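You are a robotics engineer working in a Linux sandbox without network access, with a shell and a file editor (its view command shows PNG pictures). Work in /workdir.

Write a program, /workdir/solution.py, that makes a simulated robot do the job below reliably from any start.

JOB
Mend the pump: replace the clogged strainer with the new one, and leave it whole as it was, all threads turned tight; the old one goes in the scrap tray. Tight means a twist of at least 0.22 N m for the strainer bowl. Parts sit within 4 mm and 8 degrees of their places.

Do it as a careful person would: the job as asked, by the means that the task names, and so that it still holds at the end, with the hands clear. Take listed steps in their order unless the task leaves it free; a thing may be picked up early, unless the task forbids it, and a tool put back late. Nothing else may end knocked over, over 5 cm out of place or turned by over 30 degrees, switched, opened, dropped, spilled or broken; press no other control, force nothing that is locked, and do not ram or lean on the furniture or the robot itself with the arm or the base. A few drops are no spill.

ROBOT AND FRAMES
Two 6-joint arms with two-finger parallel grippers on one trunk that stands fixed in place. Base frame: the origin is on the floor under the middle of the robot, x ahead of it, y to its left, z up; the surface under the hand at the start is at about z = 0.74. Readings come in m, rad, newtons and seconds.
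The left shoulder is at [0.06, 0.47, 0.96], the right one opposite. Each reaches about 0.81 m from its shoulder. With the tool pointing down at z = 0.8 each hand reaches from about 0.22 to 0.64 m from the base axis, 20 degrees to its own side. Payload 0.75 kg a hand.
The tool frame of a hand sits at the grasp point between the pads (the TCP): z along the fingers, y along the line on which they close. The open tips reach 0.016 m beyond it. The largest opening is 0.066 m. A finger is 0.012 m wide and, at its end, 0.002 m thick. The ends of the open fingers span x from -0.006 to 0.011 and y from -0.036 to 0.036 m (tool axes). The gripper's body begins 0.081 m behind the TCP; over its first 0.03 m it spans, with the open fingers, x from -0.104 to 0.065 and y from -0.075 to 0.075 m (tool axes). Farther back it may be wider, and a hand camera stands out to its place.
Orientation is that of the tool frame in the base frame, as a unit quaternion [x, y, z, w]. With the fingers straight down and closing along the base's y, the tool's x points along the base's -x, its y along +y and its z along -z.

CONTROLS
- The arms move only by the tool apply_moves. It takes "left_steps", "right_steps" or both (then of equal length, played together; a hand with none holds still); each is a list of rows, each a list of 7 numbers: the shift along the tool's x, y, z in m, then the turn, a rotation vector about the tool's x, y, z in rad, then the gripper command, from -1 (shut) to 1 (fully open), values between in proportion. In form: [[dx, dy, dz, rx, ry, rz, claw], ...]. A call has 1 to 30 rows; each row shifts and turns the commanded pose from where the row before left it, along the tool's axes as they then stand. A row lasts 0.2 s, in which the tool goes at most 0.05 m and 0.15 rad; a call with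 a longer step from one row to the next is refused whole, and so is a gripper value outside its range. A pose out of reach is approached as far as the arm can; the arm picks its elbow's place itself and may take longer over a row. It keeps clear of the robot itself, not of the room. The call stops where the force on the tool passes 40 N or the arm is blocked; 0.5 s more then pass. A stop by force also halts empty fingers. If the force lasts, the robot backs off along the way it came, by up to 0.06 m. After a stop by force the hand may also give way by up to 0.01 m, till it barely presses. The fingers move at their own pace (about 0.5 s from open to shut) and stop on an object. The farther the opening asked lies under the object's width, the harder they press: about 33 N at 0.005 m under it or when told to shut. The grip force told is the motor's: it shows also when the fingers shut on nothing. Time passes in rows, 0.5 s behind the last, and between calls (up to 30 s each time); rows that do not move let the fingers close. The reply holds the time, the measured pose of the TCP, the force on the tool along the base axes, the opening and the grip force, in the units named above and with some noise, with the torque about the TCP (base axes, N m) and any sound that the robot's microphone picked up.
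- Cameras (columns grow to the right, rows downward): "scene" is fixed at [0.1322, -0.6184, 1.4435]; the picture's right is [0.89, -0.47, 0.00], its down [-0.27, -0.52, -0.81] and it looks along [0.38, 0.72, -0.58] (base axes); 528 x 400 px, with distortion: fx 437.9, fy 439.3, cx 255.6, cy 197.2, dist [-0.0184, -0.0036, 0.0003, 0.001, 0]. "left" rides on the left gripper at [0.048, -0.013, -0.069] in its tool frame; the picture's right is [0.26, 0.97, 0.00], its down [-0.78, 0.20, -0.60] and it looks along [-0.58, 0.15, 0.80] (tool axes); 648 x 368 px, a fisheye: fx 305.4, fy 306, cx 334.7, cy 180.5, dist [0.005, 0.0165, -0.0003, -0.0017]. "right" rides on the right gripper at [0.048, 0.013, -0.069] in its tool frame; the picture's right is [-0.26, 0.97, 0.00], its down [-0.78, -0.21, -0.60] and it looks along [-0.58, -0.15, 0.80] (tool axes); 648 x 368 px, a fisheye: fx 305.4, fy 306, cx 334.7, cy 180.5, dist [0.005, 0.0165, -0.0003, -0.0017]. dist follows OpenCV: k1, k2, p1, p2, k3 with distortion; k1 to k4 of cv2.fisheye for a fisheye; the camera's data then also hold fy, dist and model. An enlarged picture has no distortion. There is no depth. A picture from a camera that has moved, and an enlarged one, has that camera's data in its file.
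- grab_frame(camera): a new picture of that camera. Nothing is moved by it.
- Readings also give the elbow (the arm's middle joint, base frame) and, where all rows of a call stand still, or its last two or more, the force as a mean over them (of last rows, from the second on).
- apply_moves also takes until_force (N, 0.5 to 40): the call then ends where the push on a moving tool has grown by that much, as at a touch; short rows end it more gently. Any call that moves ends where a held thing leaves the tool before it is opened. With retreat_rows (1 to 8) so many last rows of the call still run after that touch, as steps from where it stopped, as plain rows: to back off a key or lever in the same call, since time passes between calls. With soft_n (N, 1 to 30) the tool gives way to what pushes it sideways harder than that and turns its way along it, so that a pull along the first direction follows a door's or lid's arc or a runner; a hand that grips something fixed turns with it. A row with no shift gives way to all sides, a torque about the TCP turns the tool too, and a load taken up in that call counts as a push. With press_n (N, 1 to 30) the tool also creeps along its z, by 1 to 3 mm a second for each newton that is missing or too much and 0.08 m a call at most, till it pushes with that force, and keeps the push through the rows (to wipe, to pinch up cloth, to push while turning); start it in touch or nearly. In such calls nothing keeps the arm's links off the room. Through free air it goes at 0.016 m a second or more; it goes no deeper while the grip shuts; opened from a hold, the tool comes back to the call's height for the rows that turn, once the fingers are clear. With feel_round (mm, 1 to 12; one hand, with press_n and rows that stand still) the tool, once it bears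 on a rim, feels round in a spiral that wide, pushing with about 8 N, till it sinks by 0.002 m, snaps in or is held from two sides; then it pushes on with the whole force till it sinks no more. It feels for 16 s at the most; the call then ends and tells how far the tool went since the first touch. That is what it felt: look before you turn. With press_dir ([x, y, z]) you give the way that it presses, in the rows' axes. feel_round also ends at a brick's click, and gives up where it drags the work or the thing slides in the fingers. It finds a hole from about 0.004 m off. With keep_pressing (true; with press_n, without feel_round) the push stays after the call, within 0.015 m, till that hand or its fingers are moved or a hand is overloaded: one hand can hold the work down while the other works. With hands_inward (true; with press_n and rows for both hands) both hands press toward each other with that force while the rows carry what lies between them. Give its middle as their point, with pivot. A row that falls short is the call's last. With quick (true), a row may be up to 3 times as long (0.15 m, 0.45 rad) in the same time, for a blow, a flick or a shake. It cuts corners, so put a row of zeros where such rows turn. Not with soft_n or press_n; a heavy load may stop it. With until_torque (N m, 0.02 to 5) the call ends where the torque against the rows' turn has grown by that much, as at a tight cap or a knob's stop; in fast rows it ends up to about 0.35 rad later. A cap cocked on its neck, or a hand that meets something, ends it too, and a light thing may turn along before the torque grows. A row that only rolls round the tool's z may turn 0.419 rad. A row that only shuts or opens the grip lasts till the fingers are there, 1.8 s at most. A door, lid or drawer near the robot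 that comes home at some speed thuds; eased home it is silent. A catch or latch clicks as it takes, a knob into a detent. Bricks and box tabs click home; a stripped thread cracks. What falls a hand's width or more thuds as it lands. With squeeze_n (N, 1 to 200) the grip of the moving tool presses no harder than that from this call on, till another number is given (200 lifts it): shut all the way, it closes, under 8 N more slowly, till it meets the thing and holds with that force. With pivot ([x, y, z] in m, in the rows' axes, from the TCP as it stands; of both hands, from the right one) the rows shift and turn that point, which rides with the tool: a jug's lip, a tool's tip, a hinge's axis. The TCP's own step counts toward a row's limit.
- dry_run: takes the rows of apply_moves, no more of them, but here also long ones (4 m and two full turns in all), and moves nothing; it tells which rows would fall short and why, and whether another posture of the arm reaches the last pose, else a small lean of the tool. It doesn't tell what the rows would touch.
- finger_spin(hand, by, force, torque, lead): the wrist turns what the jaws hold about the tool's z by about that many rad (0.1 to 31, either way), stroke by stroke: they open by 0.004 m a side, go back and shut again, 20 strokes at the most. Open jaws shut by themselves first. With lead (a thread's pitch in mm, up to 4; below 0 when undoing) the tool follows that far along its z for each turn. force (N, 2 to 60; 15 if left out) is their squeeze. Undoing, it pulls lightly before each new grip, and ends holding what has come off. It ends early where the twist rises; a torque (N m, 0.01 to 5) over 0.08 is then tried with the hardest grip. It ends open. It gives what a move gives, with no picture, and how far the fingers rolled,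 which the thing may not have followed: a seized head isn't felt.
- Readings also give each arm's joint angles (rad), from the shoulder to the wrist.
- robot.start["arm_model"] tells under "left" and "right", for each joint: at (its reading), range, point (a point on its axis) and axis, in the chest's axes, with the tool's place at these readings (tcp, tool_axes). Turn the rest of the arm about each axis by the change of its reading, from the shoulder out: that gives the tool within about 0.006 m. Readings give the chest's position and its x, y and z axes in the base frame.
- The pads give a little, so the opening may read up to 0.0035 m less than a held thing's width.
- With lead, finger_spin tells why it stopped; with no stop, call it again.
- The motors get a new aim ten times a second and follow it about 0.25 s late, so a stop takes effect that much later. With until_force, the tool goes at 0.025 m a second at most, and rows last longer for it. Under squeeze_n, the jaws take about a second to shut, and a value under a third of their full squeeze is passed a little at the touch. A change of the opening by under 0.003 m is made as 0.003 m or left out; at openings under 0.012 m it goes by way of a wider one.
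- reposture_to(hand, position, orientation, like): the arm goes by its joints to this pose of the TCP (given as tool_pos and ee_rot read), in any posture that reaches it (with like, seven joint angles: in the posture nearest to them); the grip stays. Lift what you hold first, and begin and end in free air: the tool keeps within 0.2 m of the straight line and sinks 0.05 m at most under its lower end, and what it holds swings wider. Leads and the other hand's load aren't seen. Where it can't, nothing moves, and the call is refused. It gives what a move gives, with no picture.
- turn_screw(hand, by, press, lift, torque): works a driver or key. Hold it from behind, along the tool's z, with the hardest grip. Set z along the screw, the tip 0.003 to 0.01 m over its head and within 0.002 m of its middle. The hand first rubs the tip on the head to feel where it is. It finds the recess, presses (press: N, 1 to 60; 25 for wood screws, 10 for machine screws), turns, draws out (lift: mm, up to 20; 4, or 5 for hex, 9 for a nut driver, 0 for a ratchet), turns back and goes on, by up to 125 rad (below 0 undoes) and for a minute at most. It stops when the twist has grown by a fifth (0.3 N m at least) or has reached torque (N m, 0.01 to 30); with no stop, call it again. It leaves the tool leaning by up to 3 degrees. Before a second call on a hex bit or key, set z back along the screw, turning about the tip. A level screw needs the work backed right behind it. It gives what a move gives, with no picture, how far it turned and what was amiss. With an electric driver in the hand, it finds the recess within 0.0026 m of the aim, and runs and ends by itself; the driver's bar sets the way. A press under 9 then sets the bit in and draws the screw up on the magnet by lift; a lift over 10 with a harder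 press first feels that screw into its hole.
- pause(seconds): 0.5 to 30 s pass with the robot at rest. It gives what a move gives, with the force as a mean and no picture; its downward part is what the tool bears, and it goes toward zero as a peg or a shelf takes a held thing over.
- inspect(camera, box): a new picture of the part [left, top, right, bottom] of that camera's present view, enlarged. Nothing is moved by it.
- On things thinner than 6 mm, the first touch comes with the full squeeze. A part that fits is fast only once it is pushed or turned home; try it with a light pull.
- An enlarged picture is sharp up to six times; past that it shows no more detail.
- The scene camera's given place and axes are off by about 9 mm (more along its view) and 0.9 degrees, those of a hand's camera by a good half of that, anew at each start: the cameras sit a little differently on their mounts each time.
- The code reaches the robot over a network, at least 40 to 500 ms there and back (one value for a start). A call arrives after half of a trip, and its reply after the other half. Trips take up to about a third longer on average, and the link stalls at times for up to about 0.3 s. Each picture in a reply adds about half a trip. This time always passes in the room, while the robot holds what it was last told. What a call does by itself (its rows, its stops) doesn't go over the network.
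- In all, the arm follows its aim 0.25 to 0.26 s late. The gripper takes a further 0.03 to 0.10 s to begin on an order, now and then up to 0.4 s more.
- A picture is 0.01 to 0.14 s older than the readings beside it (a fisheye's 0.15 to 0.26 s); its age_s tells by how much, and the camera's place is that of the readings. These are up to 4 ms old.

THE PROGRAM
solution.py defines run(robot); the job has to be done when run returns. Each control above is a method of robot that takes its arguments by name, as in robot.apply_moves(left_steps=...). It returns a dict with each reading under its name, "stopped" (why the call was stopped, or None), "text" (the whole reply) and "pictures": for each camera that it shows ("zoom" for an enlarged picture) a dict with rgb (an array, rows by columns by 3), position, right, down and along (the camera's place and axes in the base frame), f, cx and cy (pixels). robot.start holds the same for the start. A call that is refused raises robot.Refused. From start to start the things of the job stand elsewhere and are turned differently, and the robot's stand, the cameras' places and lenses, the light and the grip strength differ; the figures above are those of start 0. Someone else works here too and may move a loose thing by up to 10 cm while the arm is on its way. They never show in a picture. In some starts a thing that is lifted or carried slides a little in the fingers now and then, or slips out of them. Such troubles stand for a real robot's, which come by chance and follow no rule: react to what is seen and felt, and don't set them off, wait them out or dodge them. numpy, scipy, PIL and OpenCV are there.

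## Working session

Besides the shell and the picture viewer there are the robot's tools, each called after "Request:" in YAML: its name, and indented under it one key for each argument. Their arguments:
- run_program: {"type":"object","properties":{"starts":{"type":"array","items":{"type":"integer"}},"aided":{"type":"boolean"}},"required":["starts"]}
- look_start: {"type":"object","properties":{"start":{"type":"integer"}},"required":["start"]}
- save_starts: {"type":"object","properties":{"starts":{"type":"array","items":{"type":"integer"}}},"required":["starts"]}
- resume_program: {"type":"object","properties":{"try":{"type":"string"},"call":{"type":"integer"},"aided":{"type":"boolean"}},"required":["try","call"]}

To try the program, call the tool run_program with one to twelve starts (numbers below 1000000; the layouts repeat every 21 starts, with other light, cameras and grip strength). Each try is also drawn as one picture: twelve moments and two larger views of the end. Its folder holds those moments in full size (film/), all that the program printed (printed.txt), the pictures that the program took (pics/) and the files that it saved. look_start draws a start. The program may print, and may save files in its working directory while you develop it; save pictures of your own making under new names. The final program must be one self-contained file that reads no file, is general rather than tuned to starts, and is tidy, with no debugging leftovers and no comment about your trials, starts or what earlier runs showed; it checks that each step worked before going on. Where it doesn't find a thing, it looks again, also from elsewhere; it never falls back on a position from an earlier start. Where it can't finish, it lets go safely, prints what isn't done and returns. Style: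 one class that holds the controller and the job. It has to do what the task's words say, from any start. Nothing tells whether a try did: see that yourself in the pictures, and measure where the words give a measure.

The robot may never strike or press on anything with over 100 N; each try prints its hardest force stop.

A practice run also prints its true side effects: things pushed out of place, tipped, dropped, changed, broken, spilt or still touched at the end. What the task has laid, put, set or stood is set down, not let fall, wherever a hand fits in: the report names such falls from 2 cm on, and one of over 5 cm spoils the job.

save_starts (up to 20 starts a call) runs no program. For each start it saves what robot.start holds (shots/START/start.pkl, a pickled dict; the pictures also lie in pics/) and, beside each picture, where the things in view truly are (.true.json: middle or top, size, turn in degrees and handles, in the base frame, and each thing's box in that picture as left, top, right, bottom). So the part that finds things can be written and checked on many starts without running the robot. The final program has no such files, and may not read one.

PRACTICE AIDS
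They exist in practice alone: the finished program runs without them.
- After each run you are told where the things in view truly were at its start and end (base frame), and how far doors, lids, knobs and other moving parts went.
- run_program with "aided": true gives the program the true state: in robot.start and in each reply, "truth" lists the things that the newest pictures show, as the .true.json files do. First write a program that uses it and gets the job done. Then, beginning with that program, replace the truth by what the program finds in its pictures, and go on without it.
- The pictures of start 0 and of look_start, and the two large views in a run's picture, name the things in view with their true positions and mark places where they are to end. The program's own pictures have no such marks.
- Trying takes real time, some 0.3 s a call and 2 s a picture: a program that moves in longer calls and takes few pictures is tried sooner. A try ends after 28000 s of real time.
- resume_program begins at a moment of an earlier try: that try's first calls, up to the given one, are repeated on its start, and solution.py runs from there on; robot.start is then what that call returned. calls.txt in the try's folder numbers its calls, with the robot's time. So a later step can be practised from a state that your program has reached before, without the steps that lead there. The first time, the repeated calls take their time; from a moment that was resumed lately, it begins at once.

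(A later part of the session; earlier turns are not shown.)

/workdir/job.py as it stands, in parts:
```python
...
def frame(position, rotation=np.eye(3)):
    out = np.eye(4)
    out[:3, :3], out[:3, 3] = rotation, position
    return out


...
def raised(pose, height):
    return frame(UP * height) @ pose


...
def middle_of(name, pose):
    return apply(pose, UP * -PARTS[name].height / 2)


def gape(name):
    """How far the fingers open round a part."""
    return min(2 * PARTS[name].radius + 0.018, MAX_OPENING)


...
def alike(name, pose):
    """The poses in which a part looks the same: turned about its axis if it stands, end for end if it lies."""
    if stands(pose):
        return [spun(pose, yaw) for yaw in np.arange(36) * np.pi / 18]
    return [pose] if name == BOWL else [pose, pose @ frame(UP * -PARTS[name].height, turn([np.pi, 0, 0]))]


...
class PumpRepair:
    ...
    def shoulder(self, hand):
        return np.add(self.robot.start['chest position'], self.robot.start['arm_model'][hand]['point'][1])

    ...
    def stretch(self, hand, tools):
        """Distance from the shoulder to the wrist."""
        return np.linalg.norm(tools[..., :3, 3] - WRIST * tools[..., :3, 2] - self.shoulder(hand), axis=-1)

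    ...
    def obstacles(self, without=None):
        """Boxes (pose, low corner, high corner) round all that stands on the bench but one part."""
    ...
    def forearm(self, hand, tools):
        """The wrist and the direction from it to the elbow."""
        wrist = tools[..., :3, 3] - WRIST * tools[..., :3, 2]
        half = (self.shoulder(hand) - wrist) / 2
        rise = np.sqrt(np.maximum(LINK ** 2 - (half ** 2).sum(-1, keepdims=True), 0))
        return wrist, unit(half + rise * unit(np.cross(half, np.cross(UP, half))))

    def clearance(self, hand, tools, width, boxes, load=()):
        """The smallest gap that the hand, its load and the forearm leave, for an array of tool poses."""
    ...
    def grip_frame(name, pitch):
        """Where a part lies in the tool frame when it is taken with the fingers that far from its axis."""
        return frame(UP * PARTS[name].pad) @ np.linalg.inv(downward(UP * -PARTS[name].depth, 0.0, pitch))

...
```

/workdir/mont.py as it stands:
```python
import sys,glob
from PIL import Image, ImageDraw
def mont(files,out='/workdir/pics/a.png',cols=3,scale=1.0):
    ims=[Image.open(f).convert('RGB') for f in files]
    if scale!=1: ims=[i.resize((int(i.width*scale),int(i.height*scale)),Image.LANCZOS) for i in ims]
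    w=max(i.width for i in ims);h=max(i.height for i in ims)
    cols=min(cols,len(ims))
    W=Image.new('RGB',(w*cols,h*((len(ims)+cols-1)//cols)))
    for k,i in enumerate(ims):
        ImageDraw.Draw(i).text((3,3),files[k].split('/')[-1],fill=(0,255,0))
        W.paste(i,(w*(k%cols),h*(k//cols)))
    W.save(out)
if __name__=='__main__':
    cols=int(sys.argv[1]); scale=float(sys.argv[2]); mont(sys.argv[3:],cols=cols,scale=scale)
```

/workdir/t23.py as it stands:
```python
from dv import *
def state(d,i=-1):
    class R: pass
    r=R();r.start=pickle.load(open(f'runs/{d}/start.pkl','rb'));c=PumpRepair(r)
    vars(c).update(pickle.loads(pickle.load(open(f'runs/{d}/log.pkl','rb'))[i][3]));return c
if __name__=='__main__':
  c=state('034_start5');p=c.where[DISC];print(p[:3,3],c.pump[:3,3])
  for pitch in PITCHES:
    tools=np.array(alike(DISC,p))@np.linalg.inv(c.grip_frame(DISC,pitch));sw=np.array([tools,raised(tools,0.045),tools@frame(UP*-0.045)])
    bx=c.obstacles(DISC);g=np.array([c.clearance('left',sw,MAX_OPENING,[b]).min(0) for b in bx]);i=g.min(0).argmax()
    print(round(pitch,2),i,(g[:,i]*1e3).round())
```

```bash
cd /workdir && sed -n 760,1060p job.py
```

```text
        tools = np.array(alike(name, pose)) @ np.linalg.inv(grip)
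        swept = np.array([tools, raised(tools, 0.045), tools @ frame(UP * -0.045)]) if name else tools[None]
        wrist, direction = self.forearm(hand, swept)
        bend = np.arccos(-(direction * swept[..., :3, 2]).sum(-1))
        heading = (tools[:, 1, 1] - 1j * tools[:, 0, 1]) / ((wrist[0] - self.shoulder(hand)) @ [1, 1j, 0])
        gap = self.clearance(hand, swept, gape(name) if name else MAX_OPENING, self.obstacles(name)).min(0)
        usable = ((self.stretch(hand, swept) < reach) & (bend > 0.35) & (bend < 2.1)).all(0) & (abs(np.angle(heading)) < 2.3) & (gap > least)
        score = np.minimum(gap, 0.025) - 0.004 * abs(np.angle(heading * np.exp(-1j * veer)))
        return tools[np.where(usable, score, -1).argmax()] if usable.any() else None

    @staticmethod
    def grip_frame(name, pitch):
        """Where a part lies in the tool frame when it is taken with the fingers that far from its axis."""
        return frame(UP * PARTS[name].pad) @ np.linalg.inv(downward(UP * -PARTS[name].depth, 0.0, pitch))

    def holds(self, name, poses):
        """The hands and pitches with which a part can be taken or put at one of some poses, the simplest first."""
        gaps, pitches = (GAPS, PITCHES) if stands(poses[0]) else (GAPS[1:], (SLANT, ACROSS))
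        for least, pitch, hand in product(gaps, pitches, sorted(SIDE, key=lambda hand: hand != self.main)):
            if any(self.stance(hand, pose, self.grip_frame(name, pitch), name, least) is not None for pose in poses):
                yield hand, pitch

    def free_spot(self, name, holds):
        """A bare place on the bench, well away from other parts, where a part can be reached in all of some holds.

        The part stands there, unless the first hold is across it."""
        part, lies = PARTS[name], holds[0][1] == ACROSS
        cells, room = GRID[::8, ::8].reshape(-1, 2), self.room(self.bare & ~self.tray)[::8, ::8].ravel()
        others = [self.pump] + [pose for other, pose in self.where.items() if other != name]
        apart = np.min([np.linalg.norm(cells - pose[:2, 3], axis=1) for pose in others], axis=0)
        score = np.minimum(room, 0.08) + np.minimum(apart, 0.11) - 0.15 * np.linalg.norm(cells - self.pump[:2, 3], axis=1)
        if name not in (OLD, NEW):
            score += 0.1 * SIDE[self.main] * cells[:, 1]
        size = max(part.radius, lies * part.height / 2)
        usable = (room > size + 0.022) & (apart > size + 0.04) & ((cells - self.pump[:2, 3]) @ self.pump[:2, 0] < 0.08)
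        for hand, pitch in holds:
            usable &= np.linalg.norm(cells - self.shoulder(hand)[:2], axis=1) < REACH + WRIST * abs(np.sin(pitch))
        for least, cell in product(GAPS[int(holds[0][1] < 0):2], cells[usable][np.argsort(-score[usable])]):
            laid = [lying(name, [*cell, self.table + part.radius], heading) for heading in np.arange(12 * lies) * np.pi / 6]
            for pose in laid or [frame([*cell, self.table + part.height])]:
                if all(self.stance(hand, pose, self.grip_frame(name, pitch), name, least + 0.003, reach=REACH - 0.012) is not None
                       for hand, pitch in holds):
                    return pose
        return None

    def tray_spots(self):
        """Poses of the old strainer standing in the tray, from its middle outward."""
        cells, room = GRID[::4, ::4].reshape(-1, 2), self.room(self.tray)[::4, ::4].ravel()
        return [frame([*cells[i], self.table + TRAY_FLOOR + PARTS[OLD].height]) for i in np.argsort(-room)[:max((room > 0.034).sum(), 1)]]

    def within_reach(self, hand, tool, margin=0.0):
        """A tool pose drawn level toward the shoulder as far as the arm's length demands."""
        away = tool[:3, 3] - WRIST * tool[:3, 2] - self.shoulder(hand)
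        excess = np.hypot(*away[:2]) - np.sqrt(max((REACH - margin) ** 2 - away[2] ** 2, 0.01))
        return frame(-max(excess, 0) * unit(away * [1, 1, 0])) @ tool

    def route(self, hand, start, goal):
        """A joint path from a posture to a pose that passes over everything on the bench."""
        here, boxes, width, load = self.forward(hand, start)[0], self.obstacles(), self.width[hand], self.load(hand)
        if load:
            width = 2 * PARTS[self.held.name].radius
        ends = self.clearance(hand, np.array([here, goal]), width, boxes, load)
        best, best_gap = None, -np.inf
        for height in min(here[2, 3], goal[2, 3]) + np.arange(0, 0.33, 0.04):
            for margin in (0.0, 0.07, 0.14):
                vias = [self.within_reach(hand, raised(tool, max(height - tool[2, 3], 0)), margin) for tool in (here, goal)]
                corners = [start] + [self.posture(hand, tool) for tool in (*vias, goal)]
                if max(q[4] for q in corners[1:3]) > 2.15:
                    continue
                path = [start]
                for a, b in zip(corners, corners[1:]):
                    count = int(abs(b - a) @ [20, 20, 16, 9, 9, 9]) + 1
                    path += list(np.linspace(a, b, count + 1)[1:])
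                tools = np.array([self.forward(hand, q)[0] for q in path])
                wanted = np.min([0.035 + 0 * tools[:, 0, 0]] + [end - 0.003 + 0.15 * np.linalg.norm((tools - tool)[:, :2, 3], axis=1)
                                                                for end, tool in zip(ends, (here, goal))], axis=0)
                gaps = self.clearance(hand, tools, width, boxes, load)
                if (gaps >= wanted).all():
                    return path
                if gaps[gaps < wanted].min() > best_gap:
                    best, best_gap = path, gaps[gaps < wanted].min()
        if best_gap < min(0.004, *ends - 0.003):
            raise RuntimeError(f'the {hand} hand finds no clear way')
        return best

    def travel(self, hand, goal):
        """Go to a pose by a clear way, after sending the other arm home."""
        if self.busy not in (None, hand):
            self.go_home(self.busy)
        self.busy = hand
        self.follow(hand, self.route(hand, self.joints(hand), goal))

    def go_home(self, hand):
        self.travel(hand, downward([0.26, 0.47 * SIDE[hand], self.table + 0.36]))
        self.busy = None

    # ---- finding things

    def nearer(self, point):
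        return min(SIDE, key=lambda hand: np.linalg.norm(self.shoulder(hand) - point))

    def veer(self):
        """The turn of the hand from its plainest stance, so that after a setback it sees things from another side."""
        return VEERS[self.setbacks % len(VEERS)] / 2

    def circle(self, hand, point):
        """Bring a hand's camera over a point from one side after another, and yield at each."""
        if not self.held:
            self.width[hand] = MAX_OPENING
        for veer in VEERS:
            for pitch, distance in product(PITCHES, (0.22, 0.28, 0.34)):
                sight = np.linalg.inv(downward(np.zeros(3), 0.0, pitch) @ frame([0.25 * distance, 0, -distance]))
                tool = self.stance(hand, frame(point), sight, least=0.04, veer=veer + self.veer())
                if tool is not None:
                    self.travel(hand, tool)
                    yield
                    break

    def search(self, point, hand=None):
        """Yield a place and ever more wide pictures of it, first for a point and then for the bench round that."""
        for shift in np.array([(0, 0, 0), (-0.13, 0, 0), (0, 0.2, 0), (0, -0.2, 0), (0.15, 0, 0)]):
            looker, views = hand if hand and not shift.any() else self.nearer(point + shift), []
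            for _ in self.circle(looker, point + shift):
                views.append(self.look(looker))
                yield point + shift, views

    def found_standing(self, name, point, views):
        part = PARTS[name]
        heights = [part.height] + [part.height + PEG_BOARD] * (name == NEW)
        top, score = self.best_top(views, name, heights, self.patch(point, 0.14, 0.001))
        if score > 0.56:
            self.where[name] = frame(top)
        return score > 0.56

    def found_on_rod(self, name, views):
        """Whether pictures show a part on the rod: home on it, though the pump may have been moved, or stuck higher up."""
        part, foot = PARTS[name], self.pump[:3, 3]
        home = self.best_top(views, name, [part.top], self.patch(foot, 0.12, 0.001))
        stuck = self.best_top(views, name, part.top + np.arange(0.008, self.headroom(name), 0.004), self.patch(foot, 0.04, 0.001))
        top, score = stuck if stuck[1] > home[1] + 0.03 and np.linalg.norm(stuck[0][:2] - foot[:2]) < 0.009 else home
        if score < 0.56:
            return False
        if np.linalg.norm(top[:2] - foot[:2]) > 0.009:
            self.pump[:2, 3] = top[:2]
        if abs(top[2] - self.seat(name)[2, 3]) > 0.007:
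            self.rise[name] = max(top[2] - foot[2] - part.top, 0)
        del self.where[name]
        self.fitted.append(name)
        return True

    def found_lying(self, name, point, views):
        """Whether wide pictures show a part on its side, and enlarged ones bear that out."""
        hand = views[0].hand
        pose, score = self.best_lying(views, name, point, 0.15)
        if score < 0.3:
            return False
        close = [self.look_at(hand, name, pose, 0.03) for _ in self.circle(hand, middle_of(name, pose))]
        pose, score = self.best_lying(close, name, middle_of(name, pose), 0.015)
        if score > 0.42:
            self.where[name] = pose
        return score > 0.42

    def locate(self, name, hand=None):
        """Look for a loose part round the place where it was last: it may stand, lie or have dropped onto the rod."""
        last = np.r_[middle_of(name, self.where[name])[:2], self.table + PARTS[name].height]
        at_rod = name == self.astray and np.linalg.norm(last[:2] - self.pump[:2, 3]) < 0.04
        for point, views in self.search(last, self.main if at_rod else hand):
            if name == self.astray and len(views) < 2:
                continue
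            if (at_rod and self.found_on_rod(name, views) or self.found_standing(name, point, views)
                    or len(views) == len(VEERS) and self.found_lying(name, point, views)):
                return
        raise RuntimeError(f'the {name} is not to be seen')

    def locate_tray(self):
        for _, views in self.search(np.r_[GRID[self.tray].mean(0), self.table]):
            if len(views) > 1 and self.map_tray(views):
                return
        raise RuntimeError('the scrap tray is not to be seen')

    def measure(self, hand, name, guess):
        """The exact pose of a part that lies before the fingers."""
        view = self.look_at(hand, name, guess, 0.012)
        if stands(guess):
            pose, edges, colour = self.fit(view, name, guess, [0.012, 0.012, 0.008, 0, 0], [0.01, 0.01, 0.004, 0.002, 0.002])
        else:
            pose, edges, colour = self.fit(view, name, guess, [0.004, 0.008, 0.008, 0.15, 0], [0.004, 0.01, 0.01, 0.1, 0.005])
        if edges + 0.3 * colour < 0.62 or edges < 0.4:
            self.astray = name
            raise RuntimeError(f'the {name} is not where it should be')
        return pose

    def measure_grip(self):
        """Measure how the held part lies in the fingers, since it may have slid; return its pose, or None if it is not made out."""
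        held = self.held
        view = self.look_at(held.hand, held.name, self.tool(held.hand) @ held.grip, 0.014)
        guess = view.tool @ frame(held.grip[:3, 3] * [1, 0, 1], held.grip[:3, :3])
        fits = []
        for slide, tilt in [(0, 0), (0.013, 0), (0.007, 0.2), (0.007, -0.2)]:
            start = raised(guess, -slide) @ frame(np.zeros(3), turn([0, tilt, 0]))
            fits.append(self.fit(view, held.name, start, [0.005, 0.002, 0.008, 0, 0.09], [0.004, 0.002, 0.005, 0.01, 0.05]))
            if fits[-1][1] > 0.8:
                break
        pose, edges, _ = max(fits, key=lambda fit: fit[1] + 0.1 * (fit is fits[0]))
        if edges < 0.35:
            return None
        held.grip = np.linalg.inv(view.tool) @ pose
        return pose

    def shows(self, view, colour, point, radius):
        """Whether all that a picture shows of a round patch of the bench has the given colour."""
        grid = self.patch(point, radius, CELL)
        image, valid = self.flatten(view, 0, grid)
        valid &= np.linalg.norm(grid - point[:2], axis=-1) < radius
        return (self.tint(image, colour)[valid] < 0.3).sum() <= 0.1 * valid.sum()

    # ---- handling

    def check_grip(self):
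        held = self.held
        if held and self.state[held.hand + '_opening'] < 2 * PARTS[held.name].radius - 0.008:
            middle = middle_of(held.name, self.tool(held.hand) @ held.grip)
            self.where[held.name] = frame([*middle[:2], self.table + PARTS[held.name].height])
            self.astray, self.held = held.name, None
            raise RuntimeError(f'the {held.name} slipped out of the fingers')

    def close_on(self, hand, name, pose):
        part = PARTS[name]
        self.set_width(hand, 0.0, part.squeeze)
        if abs(self.state[hand + '_opening'] - 2 * part.radius + 0.001) > 0.004:
            self.let_go(hand)
            raise RuntimeError(f'the fingers missed the {name}')
        return np.linalg.inv(self.tool(hand)) @ pose

    def let_go(self, hand):
        self.held = None
        self.set_width(hand, self.gape)

    def hover(self, hand, name, tool):
        """The pose from which a part is measured before it is taken with the pose `tool`."""
        return self.within_reach(hand, tool @ frame(UP * (PARTS[name].pad - PARTS[name].depth - 0.032)), -0.004)

    def reach_for(self, hand, name, pose, pitch):
        """Measure a part from close by and put the open fingers round it; return its pose."""
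        grip = np.linalg.inv(self.grip_frame(name, pitch))
        self.width[hand] = self.gape = gape(name)
        self.travel(hand, self.hover(hand, name, pose @ grip))
        pose = self.measure(hand, name, pose)
        self.move(hand, pose @ grip @ frame(UP * (PARTS[name].pad - PARTS[name].depth - 0.022)), pose @ grip, step=0.007)
        self.settle(hand, pose @ grip)
        return pose

    def facing(self, hand, name, pose, pitch):
        """Of the poses in which a part looks the same, the one that suits the roomiest stance of a hand."""
        tool = self.stance(hand, pose, self.grip_frame(name, pitch), name, veer=self.veer())
        if tool is None:
            raise RuntimeError(f'the {hand} hand has no room for the {name}')
        return tool @ self.grip_frame(name, pitch)

    def pick(self, name, hand, pitch):
        pose = self.reach_for(hand, name, self.facing(hand, name, self.where[name], pitch), pitch)
        self.where[name] = pose
        self.held = SimpleNamespace(name=name, hand=hand, pitch=pitch, grip=self.close_on(hand, name, pose))
        del self.where[name]
        self.move(hand, raised(self.tool(hand), 0.045), step=0.008)

    def put(self, spot, ground):
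        """Set the held part down on a spot, if that shows the ground expected there; tell whether it did."""
        held = self.held
        hand, name = held.hand, held.name
        spot = raised(self.facing(hand, name, spot, held.pitch), (self.pump[2, 3] - self.table) * (hand == self.main))
        self.travel(hand, self.within_reach(hand, raised(spot, 0.045) @ np.linalg.inv(held.grip)))
        if not self.shows(self.look(hand), ground, middle_of(name, spot), PARTS[name].radius + 0.012):
            return False
        self.measure_grip()
        tool = spot @ np.linalg.inv(held.grip)
        self.move(hand, raised(tool, 0.012), step=0.008)
        self.lower(hand, raised(tool, -0.002))
        self.where[name] = spot
        self.let_go(hand)
        self.move(hand, self.hover(hand, name, self.tool(hand)), step=0.007)
        self.where[name] = self.measure(hand, name, spot)
        return True

    def park(self, *holds):
        """Set the held part down on the bench, where it can be taken up again in all of some holds."""
        held = self.held
        for _ in range(5):
            spot = self.free_spot(held.name, [(held.hand, held.pitch), *holds])
            if spot is None:
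                return False
            if self.put(spot, 'bench'):
                return True
            self.bare &= np.linalg.norm(GRID - spot[:2, 3], axis=-1) > 0.03
        return False

    def take(self, name, hold=None):
        """Take a loose part from the bench in the hold asked for, or else in the simplest that reaches it."""
        self.locate(name, (hold or next(self.holds(name, [self.where[name]]), [None]))[0])
        options = list(self.holds(name, [self.where[name]]))
        if not options:
```

```bash
cd /workdir && sed -n 1060,1345p job.py
```

```text
        if not options:
            raise RuntimeError(f'neither hand can reach the {name}')
        self.pick(name, *(hold if hold in options else options[0]))

    def regrip(self, name, holds):
        """Get a part into the first of some holds that can be had, by way of the bench if need be."""
        if not self.held:
            self.take(name)
        for _ in range(5):
            hand, pitch = self.held.hand, self.held.pitch
            if (hand, pitch) in holds:
                return
            steps = [(other, SLANT) for other in sorted(SIDE, key=lambda other: other != hand)] if pitch == ACROSS else holds
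            hold = next((hold for hold in steps if self.park(hold)), None)
            if not hold and (pitch == 0 or not self.park()):
                break
            self.take(name, hold)
        raise RuntimeError(f'the {name} could not be passed on')

    # ---- work on the rod

    def seat(self, name):
        """The pose of a part on the rod, facing the main arm, as high as it has been turned out or is stuck."""
        top = apply(self.pump, UP * (PARTS[name].top + self.rise[name]))
        return spun(frame(top), self.bearing(self.main, top))

    def note_rod(self, name, pose):
        """Place the pump by a part that was measured on its rod."""
        if name != SPRING:
            self.pump[:3, 3] += (pose - self.seat(name))[:3, 3] * [1, 1, self.rise[name] == 0]

    def headroom(self, name):
        """How far above its seat a part is clear of the rod and of the other parts on it."""
        stack = max([ROD_TOP] + [PARTS[other].top for other in self.fitted if other != name])
        return self.pump[2, 3] + stack + 0.013 + PARTS[name].height - self.seat(name)[2, 3]

    def leaning(self, pose):
        """The tool pose for the held part, tipped about the part's foot as far as the arm's length demands."""
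        held = self.held
        foot = apply(pose, UP * -PARTS[held.name].height)
        axis = unit(np.cross(UP, self.shoulder(held.hand) - foot))
        tools = np.array([frame(foot, turn(axis * lean)) @ frame(-foot) @ pose @ np.linalg.inv(held.grip) for lean in np.arange(0, 0.3, 0.003)])
        return tools[np.argmax(self.stretch(held.hand, tools) < REACH)]

    def lift_off(self, pose):
        """Draw the held part, now at `pose`, straight up and off the rod."""
        name = self.held.name
        rise = self.seat(name)[2, 3] + self.headroom(name) - pose[2, 3]
        self.move(self.main, *[self.leaning(raised(pose, height)) for height in np.linspace(0, rise, 7)[1:]], step=0.006)

    def grip_fitted(self, name):
        """Close the main hand on the topmost part on the rod; return how that lies in the fingers."""
        self.wound = self.veer()
        pose = self.reach_for(self.main, name, spun(self.seat(name), self.wound), 0.0)
        self.note_rod(name, pose)
        return self.close_on(self.main, name, pose)

    def pull_off(self, name):
        grip = self.grip_fitted(name)
        if name == BOWL:
            grip = self.unscrew()
        self.held = SimpleNamespace(name=name, hand=self.main, pitch=0.0, grip=grip)
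        self.fitted.remove(name)
        self.rise[name] = THREAD_LENGTH * (name == BOWL)
        self.lift_off(self.tool(self.main) @ grip)

    def on_cap(self, angle, lift=0.0):
        """The tool pose that holds the bowl on its thread, with the wrist wound by an angle."""
        grip = self.held.grip if self.held else self.grip_frame(BOWL, 0.0)
        return spun(raised(self.seat(BOWL), lift), angle) @ np.linalg.inv(grip)

    def turn_bowl(self, angle, lift):
        """Turn the gripped bowl, after a fresh grip where the wrist is at its end; return the twist against the turn."""
        hand = self.main
        if abs(self.wound + angle) > STROKE / 2 + 0.001:
            self.let_go(hand)
            winding = np.linspace(self.wound, -np.sign(angle) * STROKE / 2, 4)
            self.move(hand, *map(self.on_cap, winding))
            self.close_on(hand, BOWL, self.seat(BOWL))
            self.wound = winding[-1]
        self.wound += angle
        self.rise[BOWL] = np.clip(self.rise[BOWL] + angle * THREAD_LEAD, 0, THREAD_LENGTH)
        self.move(hand, self.on_cap(self.wound, lift))
        if self.state[hand + '_opening'] < 2 * PARTS[BOWL].radius - 0.004:
            raise RuntimeError('the fingers are working off the bowl')
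        return -np.sign(angle) * self.state[hand + '_wrist_torque'][2]

    def unscrew(self):
        """Turn the gripped bowl out under a light pull until it follows the hand; return how it lies in the fingers."""
        hand = self.main
        for count in range(60):
            twist = self.turn_bowl(STROKE / 8, 0.002 * (self.rise[BOWL] > THREAD_LENGTH - 0.002))
            if self.rise[BOWL] >= THREAD_LENGTH or (count > 3 and twist > ENOUGH):
                self.move(hand, self.on_cap(self.wound, 0.009), step=0.002)
                if self.tool(hand)[2, 3] > self.on_cap(self.wound, 0.006)[2, 3]:
                    return self.grip_frame(BOWL, 0.0)
                self.move(hand, self.on_cap(self.wound))
                self.rise[BOWL] -= STROKE / 4 * THREAD_LEAD
        raise RuntimeError('the bowl does not come free')

    def screw_down(self):
        """Turn the gripped bowl in, ever more gently, until it is tight or the fingers slide; return the highest twist."""
        twist = peak = turned = snug = 0.0
        while peak < TIGHT and snug < 0.7 and turned < 1.6 * THREAD_LENGTH / THREAD_LEAD:
            step = 0.03 if twist > SNUG else 0.2 if self.rise[BOWL] < 0.001 else STROKE / 8
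            snug = snug + step if twist > SNUG else 0.0
            twist = self.turn_bowl(-step, -0.001)
            peak, turned = max(peak, twist), turned + step
        return peak

    def slide_on(self, name):
        """Lower the held part onto the rod; after setbacks, a little beside the first aim."""
        aside = 0.0015 * (self.setbacks > 1) * np.exp(2.4j * self.setbacks)
        hand, seat, headroom = self.main, frame([aside.real, aside.imag, 0]) @ self.seat(name), self.headroom(name)
        self.travel(hand, self.leaning(raised(seat, headroom + 0.01)))
        if self.measure_grip() is None:
            raise RuntimeError(f'the {name} cannot be made out in the fingers')
        self.move(hand, self.leaning(raised(seat, headroom - 0.005)), step=0.005)
        self.settle(hand, self.leaning(raised(seat, headroom - 0.005)))
        for height in np.linspace(headroom - 0.005, -0.002, int(headroom / 0.011) + 2)[1:]:
            if self.lower(hand, self.leaning(raised(seat, height))) > 0.006:
                break
        self.measure_grip()
        miss = (self.tool(hand) @ self.held.grip - seat)[:3, 3]
        if np.hypot(*miss[:2]) > 0.004 or miss[2] > 0.005:
            self.lift_off(raised(seat, miss[2]))
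            raise RuntimeError(f'the {name} did not go home on the rod')

    def check_seat(self, name):
        """Let go of a part on the rod and see from above how far it stands over its seat."""
        hand, seat = self.main, spun(self.seat(name), self.wound)
        self.let_go(hand)
        self.move(hand, self.hover(hand, name, self.tool(hand)), step=0.007)
        miss = (self.measure(hand, name, seat) - seat)[:3, 3]
        if np.hypot(*miss[:2]) > 0.005:
            raise RuntimeError(f'the {name} does not sit right')
        return miss[2]

    # ---- the job

    def calibrate_arm(self, hand):
        if not self.views:
            for either in SIDE:
                self.anchor(either)
            self.go_home('right')
        views = self.survey(hand)
        self.calibrate(hand, views)
        self.views += views

    def find_things(self, place):
        """Find the pump, the bare bench, the tray and the new strainer; after a setback, with pictures from elsewhere."""
        if self.setbacks:
            for hand, side in SIDE.items():
                for yaw in np.arange(-1.2, 0.7, 0.45) + 0.15 * self.setbacks:
                    tool = downward([0.42, side * (0.36 - 0.08 * (self.setbacks % 3)), self.table + 0.36], side * yaw, 0.15)
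                    self.travel(hand, self.within_reach(hand, tool))
                    self.views.append(self.look(hand))
        image = self.top_view(self.views)
        pump, score = self.best_pump(self.views, image)
        if score < 0.15:
            raise RuntimeError(f'the pump is not to be seen on the {place}')
        self.pump, self.main = pump, self.nearer(pump[:3, 3])
        self.map_bare(image)
        top, score = self.best_top(self.views, NEW, [PARTS[NEW].height, PARTS[NEW].height + PEG_BOARD])
        if score < 0.4 or not self.map_tray(self.views):
            raise RuntimeError(f'the new strainer or the scrap tray is not to be seen on the {place}')
        self.where[NEW], self.views = frame(top), []

    def set_aside(self, name):
        if name in self.fitted:
            self.pull_off(name)
        if self.held and not self.park():
            raise RuntimeError(f'there is no room for the {name} on the bench')

    def in_tray(self, name):
        return name in self.where and self.on_map(self.room(self.tray), middle_of(name, self.where[name])) > 0.008

    def scrap(self, name):
        if name in self.fitted:
            self.pull_off(name)
        if self.in_tray(name):
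            return
        spots = self.tray_spots()
        self.regrip(name, list(islice(self.holds(name, spots), 4)))
        hand, grip = self.held.hand, self.grip_frame(name, self.held.pitch)
        spot = next(spot for least in GAPS for spot in spots if self.stance(hand, spot, grip, name, least) is not None)
        if not self.put(spot, 'red'):
            self.park()
            self.locate_tray()
            raise RuntimeError('the scrap tray has been moved')

    def refit(self, name):
        if name in self.fitted:
            self.pull_off(name)
        self.regrip(name, [(self.main, 0.0)])
        self.rise[name], self.wound = THREAD_LENGTH * (name == BOWL), 0.0
        self.slide_on(name)
        self.fitted.append(name)
        if name == BOWL:
            for _ in range(3):
                self.turn_bowl(-STROKE / 8, -0.002)
        if abs(self.check_seat(name)) > 0.005:
            raise RuntimeError(f'the {name} does not sit right')

    def tighten(self, name):
        if name not in self.fitted:
            self.refit(name)
        self.grip_fitted(name)
        twist = self.screw_down()
        height = self.rise[name] + self.check_seat(name)
        if height > 0.004:
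            self.rise[name] = min(height, THREAD_LENGTH)
            self.pull_off(name)
            raise RuntimeError(f'the {name} has not run down its thread')
        if twist < ENOUGH:
            raise RuntimeError(f'the {name} is not tight')
        print(f'The {name} is tight with {twist:.2f} N m and stands {height * 1000:.1f} mm over its seat.')

    def check_scrap(self, name):
        """See that the scrapped part is still in the tray, and put it back if not."""
        if not self.held:
            self.locate_tray()
            self.locate(name)
        self.scrap(name)

    def back_off(self):
        """Bring the working hand into free air."""
        hand = self.busy
        if self.held and self.held.name not in self.fitted:
            pose = self.tool(hand) @ self.held.grip
            if np.linalg.norm(pose[:2, 3] - self.pump[:2, 3]) < 0.02:
                self.lift_off(pose)
            else:
                self.move(hand, self.within_reach(hand, raised(self.tool(hand), 0.03)))
        elif hand:
            self.let_go(hand)
            if self.tool(hand)[2, 3] < self.table + 0.22:
                self.move(hand, self.within_reach(hand, self.tool(hand) @ frame(UP * -0.04)), step=0.01)

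    def recover(self):
        """After a setback: back off, give up a grip that keeps failing, and find a part that has gone astray."""
        self.back_off()
        if self.held and self.setbacks % 3 == 0:
            self.park()
        name = self.astray
        if name:
            if name in self.fitted:
                self.fitted.remove(name)
                self.where[name] = self.seat(name)
            self.locate(name)
            self.astray = None

    def leave(self):
        """Set down what is still held and take the hands clear, as far as each can be done."""
        if self.todo:
            with suppress(Exception):
                self.back_off()
            with suppress(Exception):
                if self.held:
                    self.park()
        with suppress(Exception):
            if self.busy:
                self.go_home(self.busy)

    def run(self):
        while self.todo and self.setbacks <= RETRIES:
            step, subject = self.todo[0]
            try:
                if self.setbacks:
                    self.recover()
                getattr(self, step)(subject)
                self.todo, self.setbacks = self.todo[1:], 0
            except Exception as trouble:
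                self.setbacks += 1
                print(f'Setback: {trouble}.')
        self.leave()
        left = ', '.join(f'{step.replace("_", " ")} ({subject})' for step, subject in self.todo)
        print(f'Not done: {left}.' if left else 'The pump is mended and the old strainer is in the scrap tray.')


def run(robot):
    PumpRepair(robot).run()
```

```bash
cd /workdir && ls runs/037_start1 | head -50; grep -n "" runs/037_start1/log.txt | tail -60 | cut -c1-170; echo; grep -n -B12 -A14 "Setback" runs/037_start15/log.txt | cut -c1-170
```

```text
calls.txt
film
film.png
fit00.jpg
fit00.pkl
fit01.jpg
fit01.pkl
fit02.jpg
fit02.pkl
fit03.jpg
fit03.pkl
fit04.jpg
fit04.pkl
fit05.jpg
fit05.pkl
fit06.jpg
fit06.pkl
fit07.jpg
fit07.pkl
fit08.jpg
fit08.pkl
fit09.jpg
fit09.pkl
fit10.jpg
fit10.pkl
fit11.jpg
fit11.pkl
fit12.jpg
fit12.pkl
lie245.pkl
lie254.pkl
lie268.pkl
lie277.pkl
lie287.pkl
lie296.pkl
lie306.pkl
lie315.pkl
lie325.pkl
lie334.pkl
lie344.pkl
lie353.pkl
lie363.pkl
lie372.pkl
log.pkl
log.txt
pics
printed.txt
solution.py
start.pkl
survey.pkl
33:[232] t=668 locate old strainer
34:    top old strainer [276.28 -23.96 810.  ] 0.36 n=2
35:    top old strainer [275.28  28.04 810.  ] 0.22 n=3
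36:    lying old strainer 0.76 [290.28 -12.96 755.  ] head 107 ([0.294, -0.013, 0.755], -164.0, 90)
37:    lying old strainer 0.83 [291.28 -12.96 755.  ] head 106 ([0.294, -0.013, 0.755], -164.0, 90)
38:[254] t=744 scrap old strainer
39:[254] t=744 locate old strainer None
40:    top old strainer [280.28  -9.96 810.  ] 0.44 n=1
41:    top old strainer [279.28 -11.96 810.  ] 0.27 n=2
42:    top old strainer [278.28 -10.96 810.  ] 0.23 n=3
43:    lying old strainer 0.74 [290.28 -13.96 755.  ] head 107 ([0.294, -0.013, 0.755], -164.0, 90)
44:    lying old strainer 0.82 [289.28 -13.96 755.  ] head 106 ([0.294, -0.013, 0.755], -164.0, 90)
45:Setback: neither hand can reach the old strainer.
46:[277] t=821 recover 
47:[278] t=824 scrap old strainer
48:[278] t=824 locate old strainer None
49:    top old strainer [271.28  -4.96 810.  ] 0.37 n=1
50:    top old strainer [272.28  -5.96 810.  ] 0.31 n=2
51:    top old strainer [272.28  -5.96 810.  ] 0.27 n=3
52:    lying old strainer 0.76 [289.28 -12.96 755.  ] head 107 ([0.294, -0.013, 0.755], -164.0, 90)
53:    lying old strainer 0.84 [289.28 -12.96 755.  ] head 107 ([0.294, -0.013, 0.755], -164.0, 90)
54:Setback: neither hand can reach the old strainer.
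55:[296] t=869 recover 
56:[297] t=871 scrap old strainer
57:[297] t=871 locate old strainer None
58:    top old strainer [275.28  -7.96 810.  ] 0.41 n=1
59:    top old strainer [277.28  -7.96 810.  ] 0.31 n=2
60:    top old strainer [276.28  -9.96 810.  ] 0.26 n=3
61:    lying old strainer 0.74 [289.28 -13.96 755.  ] head 107 ([0.294, -0.013, 0.755], -164.0, 90)
62:    lying old strainer 0.83 [289.28 -13.96 755.  ] head 107 ([0.294, -0.013, 0.755], -164.0, 90)
63:Setback: neither hand can reach the old strainer.
64:[315] t=917 recover 
65:[316] t=920 scrap old strainer
66:[316] t=920 locate old strainer None
67:    top old strainer [280.28  -9.96 810.  ] 0.43 n=1
68:    top old strainer [278.28 -11.96 810.  ] 0.27 n=2
69:    top old strainer [278.28 -10.96 810.  ] 0.23 n=3
70:    lying old strainer 0.74 [290.28 -13.96 755.  ] head 107 ([0.294, -0.013, 0.755], -164.0, 90)
71:    lying old strainer 0.83 [289.28 -13.96 755.  ] head 107 ([0.294, -0.013, 0.755], -164.0, 90)
72:Setback: neither hand can reach the old strainer.
73:[334] t=973 recover 
74:[335] t=976 scrap old strainer
75:[335] t=976 locate old strainer None
76:    top old strainer [271.28  -4.96 810.  ] 0.38 n=1
77:    top old strainer [272.28  -5.96 810.  ] 0.31 n=2
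78:    top old strainer [272.28  -5.96 810.  ] 0.27 n=3
79:    lying old strainer 0.75 [289.28 -12.96 755.  ] head 107 ([0.294, -0.013, 0.755], -164.0, 90)
80:    lying old strainer 0.84 [289.28 -12.96 755.  ] head 107 ([0.294, -0.013, 0.755], -164.0, 90)
81:Setback: neither hand can reach the old strainer.
82:[353] t=1025 recover 
83:[354] t=1028 scrap old strainer
84:[354] t=1028 locate old strainer None
85:    top old strainer [274.28  -8.96 810.  ] 0.41 n=1
86:    top old strainer [277.28  -8.96 810.  ] 0.31 n=2
87:    top old strainer [277.28  -8.96 810.  ] 0.25 n=3
88:    lying old strainer 0.74 [289.28 -13.96 755.  ] head 106 ([0.294, -0.013, 0.755], -164.0, 90)
89:    lying old strainer 0.82 [289.28 -13.96 755.  ] head 107 ([0.294, -0.013, 0.755], -164.0, 90)
90:Setback: neither hand can reach the old strainer.
91:Not done: scrap (old strainer), refit (new strainer), refit (sealing disc), refit (spring), refit (bowl), tighten (bowl), check scrap (old strainer).
92:END [('scrap', 'old strainer'), ('refit', 'new strainer'), ('refit', 'sealing disc'), ('refit', 'spring'), ('refit', 'bowl'), ('tighten', 'bowl'), ('check_scrap', 'old

57-    top sealing disc [367.98 197.28 752.  ] 0.81 n=1
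58-[313] t=822 pick sealing disc left 0.0
59-    fit#28 sealing disc q=1.00 c=0.97 d=[ 1.4  2.1 -3. ] [-0.  0.] true[12.3 -0.7 -3. ] tilt 0
60-[322] t=842 slide_on sealing disc
61-    fit#29 sealing disc q=0.98 c=0.78 d=[-0.6  0.5 -0.2] [-0.4 -0. ] true[13.5 -0.5 -4.1] tilt 1
62-    fit#30 sealing disc q=0.99 c=0.89 d=[ 0.1  0.5 -0.1] [ 0.3 -0. ] true[12.7  0.3 -3.5] tilt 0
63-    fit#31 sealing disc q=1.00 c=0.94 d=[ 0.5 -0.7 -0.1] [-0. -0.] true[12.5  0.4 -3.5] tilt 0
64-[341] t=878 refit spring
65-[341] t=878 locate spring left
66-    top spring [446.69 391.8  764.  ] 0.77 n=1
67-[345] t=889 pick spring left 0.0
68-    fit#32 spring q=0.02 c=0.00 d=[ 9.7 -7.5  0.6] [-0.  0.] true[-33.6 -40.7   0.6] tilt 0
69:Setback: the spring is not where it should be.
70-[349] t=901 recover 
71-[351] t=904 locate spring
72-    top spring [475.69 429.8  764.  ] 0.74 n=2
73-[358] t=922 refit spring
74-[358] t=922 locate spring left
75-    top spring [475.69 430.8  764.  ] 0.78 n=1
76-[361] t=928 pick spring left 0.3
77-    fit#33 spring q=0.72 c=0.37 d=[ 2.3  4.6 -5. ] [-0.  0.] true[12.8 -1.8 -5. ] tilt 0
78-      move err [ 0.41 -3.74  3.76] F=[-1.6, 0.2, 6.5]
79-[372] t=955 put [0.448, 0.392, 0.764] bench
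80-    fit#34 spring q=0.81 c=0.74 d=[-0.   1.1 -0.6] [ 0.4 -0. ] true[13.7 -1.7 -5.7] tilt 1
81-    fit#35 spring q=0.77 c=0.50 d=[-4.4 -3.   2.6] [-0. -0.] true[ 8.7  1.5 -0.9] tilt 0
82-[383] t=973 locate spring left
83-    top spring [441.71 391.53 764.  ] 0.80 n=1
--
88-    fit#38 spring q=0.94 c=0.54 d=[ 0.7  0.6 -1.3] [-0.5 -0. ] true[12.5  0.3 -4.3] tilt 0
89-    fit#39 spring q=0.77 c=0.69 d=[-0.8 -1.5  1.6] [-0. -0.] true[11.   0.6 -1.9] tilt 0
90-[414] t=1044 refit bowl
91-[414] t=1044 locate bowl left
92-    top bowl [446.24 279.04 869.  ] 0.66 n=1
93-[417] t=1052 pick bowl left 0.0
94-    fit#40 bowl q=0.75 c=0.97 d=[ 0.7  0.6 -2.1] [-0. -0.] true[11.2  0.2 -2.1] tilt 0
95-[426] t=1071 slide_on bowl
96-    fit#41 bowl q=0.92 c=0.97 d=[ 0.7  0.3 -0.3] [ 0.2 -0.1] true[10.5  2.3 -4.9] tilt 4
97-      move err [-2.24 -0.5   8.35] F=[13.9, -11.3, 15.4]
98-      move err [-1.44 -0.44  9.37] F=[0.1, 0.2, 4.9]
99-    fit#42 bowl q=0.93 c=0.97 d=[ 0.6  0.2 -0. ] [ 1.5 -0.1] true[12.9  0.6 -3.4] tilt 0
100:Setback: the bowl did not go home on the rod.
101-[443] t=1107 recover 
102-      move err [-0.24 -0.32 -5.32] F=[17.3, -11.8, 7.1]
103-[444] t=1110 refit bowl
104-[444] t=1110 slide_on bowl
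105-    fit#43 bowl q=0.89 c=0.97 d=[ 0.1  0.3 -0. ] [0.1 0.1] true[13.   0.4 -3.2] tilt 1
106-      move err [-3.43  0.15  0.79] F=[-11.1, 8.1, -7.9]
107-      move err [-3.82 -0.16 -0.2 ] F=[4.9, -3.8, 2.1]
108-      move err [-1.67 -0.27 -6.06] F=[-8.3, 6.6, -9.0]
109-      move err [-1.1  -0.72 -5.66] F=[2.2, -1.8, -4.7]
110-      move err [-1.33 -0.54 -6.54] F=[5.0, -4.1, -2.1]
111-      move err [-2.07  0.02 -5.94] F=[-7.6, 4.0, -7.9]
112-      move err [-2.33  1.54 -7.95] F=[-4.1, 3.8, -7.0]
113-      move err [-1.04 -2.32  6.79] F=[2.9, -1.8, 4.0]
114-      move err [-0.41 -2.8   7.84] F=[6.2, -5.6, 5.7]
```

```bash
cd /workdir && sed -n 114,140p runs/037_start15/log.txt | cut -c1-170; cat > t25.py <<'E'
from t23 import *
c=state('037_start1');p=c.where[OLD];print(middle_of(OLD,p),c.pump[:3,3],{k:v[:3,3] for k,v in c.where.items()},c.main)
bx=c.obstacles(OLD)
for hand in SIDE:
  for pitch in [-0.5,-0.75,-1.0,-1.25,-np.pi/2,-1.9,-2.2]:
    tools=np.array(alike(OLD,p))@np.linalg.inv(c.grip_frame(OLD,pitch));sw=np.array([tools,raised(tools,0.045),tools@frame(UP*-0.045)])
    g=np.array([c.clearance(hand,sw,gape(OLD),[b]).min(0) for b in bx])
    wrist,direction=c.forearm(hand,sw);bend=np.arccos(-(direction*sw[...,:3,2]).sum(-1))
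    heading=(tools[:,1,1]-1j*tools[:,0,1])/((wrist[0]-c.shoulder(hand))@[1,1j,0])
    print(hand,round(pitch,2),'gap',(g.min(0)*1e3).round(),g.argmin(0),'stretch',c.stretch(hand,sw).max(0),'bend',bend.min(0),bend.max(0),'head',np.angle(heading))
E
python3 t25.py; ls runs/037_start1/pics | tail -3
```

```text
      move err [-0.41 -2.8   7.84] F=[6.2, -5.6, 5.7]
    fit#44 bowl q=0.84 c=0.97 d=[ 1.   0.2 -0. ] [2.6 0.2] true[14.1 -0.5 -3.9] tilt 1
    fit#45 bowl q=0.78 c=0.97 d=[1.4 1.7 0.4] [-0.  0.] true[12.4 -1.9 -2.9] tilt 0
[473] t=1160 tighten bowl
    fit#46 bowl q=0.82 c=0.97 d=[0.1 0.  1.1] [0. 0.] true[12.7  0.3 -2.2] tilt 0
      move err [ 0.16 -1.09  5.52] F=[14.3, -11.3, 8.1]
    tw 0.07/1 0.12/0 0.10/-0 0.06/1 0.08/1 0.09/1 0.14/0 0.07/3 -0.02/2 0.10/2 0.09/1 0.04/1 0.09/1 0.02/1 0.06/1 0.05/2 0.08/2 0.05/2 0.10/3 0.05/2 0.09/2 0.03/2 0.05/2 
    fit#47 bowl q=0.89 c=0.97 d=[-1.2  2.2 -0.5] [-0. -0.] true[10.7 -1.3 -4. ] tilt 0
The bowl is tight with 0.45 N m and stands -0.5 mm over its seat.
[544] t=1345 check_scrap old strainer
[544] t=1345 locate_tray 
[554] t=1380 locate old strainer
    top old strainer [ 376.98 -165.51  810.  ] 0.88 n=1
[557] t=1386 scrap old strainer
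The pump is mended and the old strainer is in the scrap tray.
END []
[ 0.29 -0.01  0.76] [0.42 0.2  0.74] {'new strainer': array([ 0.35, -0.01,  0.81]), 'bowl': array([0.38, 0.33, 0.87]), 'spring': array([0.37, 0.44, 0.76]), 'sealing disc': array([0.31, 0.25, 0.75]), 'old strainer': array([0.28, 0.02, 0.76])} left
left -0.5 gap [-28. -11.] [0 0] stretch [0.35 0.78] bend [0.67 2.49] [0.82 2.55] head [-0.24  3.03]
left -0.75 gap [-27.  -1.] [0 8] stretch [0.37 0.74] bend [0.27 2.29] [0.36 2.36] head [-0.23  3.02]
left -1.0 gap [-12.  -3.] [ 0 11] stretch [0.41 0.69] bend [0.14 2.09] [0.23 2.16] head [-0.2   3.02]
left -1.25 gap [ -6. -10.] [ 0 11] stretch [0.45 0.63] bend [0.5  1.87] [0.61 1.94] head [-0.18  3.01]
left -1.57 gap [  0. -14.] [11 11] stretch [0.52 0.56] bend [1.01 1.15] [1.11 1.24] head [-0.16  2.99]
left -1.9 gap [-10. -10.] [11 11] stretch [0.6  0.49] bend [1.59 0.59] [1.76 0.69] head [-0.14  2.97]
left -2.2 gap [-14.  -4.] [11  0] stretch [0.66 0.44] bend [2.13 0.15] [2.2  0.22] head [-0.13  2.95]
right -0.5 gap [-33. -11.] [0 0] stretch [0.71 0.4 ] bend [2.3  0.91] [2.35 0.97] head [-2.59  1.11]
right -0.75 gap [-27.  -1.] [0 8] stretch [0.67 0.41] bend [2.14 0.69] [2.21 0.74] head [-2.57  1.05]
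right -1.0 gap [-12.  -3.] [ 0 11] stretch [0.63 0.43] bend [1.98 0.57] [2.05 0.64] head [-2.53  0.97]
right -1.25 gap [ -6. -10.] [ 0 11] stretch [0.59 0.45] bend [1.5  0.66] [1.64 0.75] head [-2.49  0.88]
right -1.57 gap [  0. -14.] [11 11] stretch [0.53 0.5 ] bend [1.05 0.96] [1.14 1.06] head [-2.41  0.78]
right -1.9 gap [-10. -10.] [11 11] stretch [0.48 0.56] bend [0.69 1.36] [0.79 1.49] head [-2.32  0.7 ]
right -2.2 gap [-14.  -4.] [11  0] stretch [0.45 0.61] bend [0.57 1.79] [0.63 2.07] head [-2.23  0.64]
421_zoom.png
424_zoom.json
424_zoom.png
```

View /workdir/runs/037_start1/film.png

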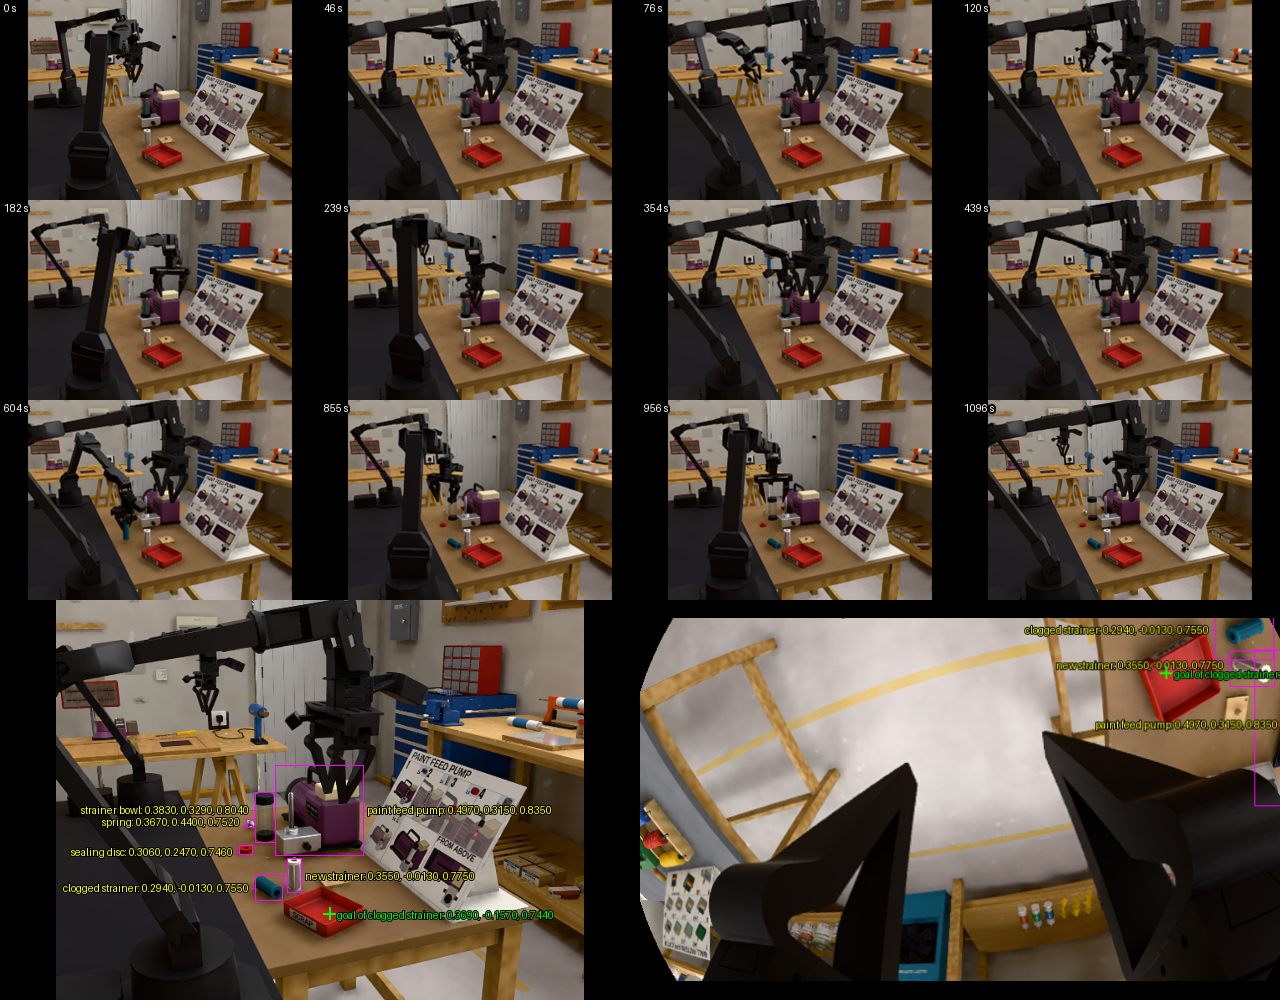

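```bash
cd /workdir && sed -n '426,474p' runs/037_start15/calls.txt | cut -c1-200; python3 mont.py 4 1 runs/037_start15/fit4[1-4].jpg
```

```text
426 1071.2 s apply_moves
427 1078.0 s apply_moves
428 1080.9 s apply_moves
429 1082.2 s pause
430 1082.4 s inspect
431 1084.8 s apply_moves
432 1086.4 s apply_moves
433 1087.9 s apply_moves
434 1089.5 s apply_moves
435 1091.0 s apply_moves
436 1093.2 s apply_moves
437 1095.3 s apply_moves
438 1097.5 s apply_moves
439 1099.4 s apply_moves
440 1101.6 s apply_moves
441 1102.8 s pause
442 1103.1 s inspect
443 1107.2 s apply_moves
444 1109.7 s apply_moves
445 1111.9 s apply_moves
446 1113.2 s pause
447 1113.4 s inspect
448 1115.5 s apply_moves
449 1117.1 s apply_moves
450 1118.6 s apply_moves
451 1120.2 s apply_moves
452 1122.3 s apply_moves
453 1124.5 s apply_moves
454 1126.2 s apply_moves
455 1128.0 s apply_moves
456 1129.7 s apply_moves
457 1131.5 s apply_moves
458 1133.2 s apply_moves
459 1135.0 s apply_moves
460 1137.0 s apply_moves
461 1139.0 s apply_moves
462 1141.2 s apply_moves
463 1143.3 s apply_moves
464 1145.3 s apply_moves
465 1146.5 s pause
466 1146.8 s inspect
467 1149.8 s apply_moves
468 1152.6 s apply_moves
469 1155.3 s apply_moves
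470 1156.5 s apply_moves
471 1159.2 s apply_moves
472 1160.5 s pause
473 1160.7 s inspect
474 1166.6 s apply_moves
```

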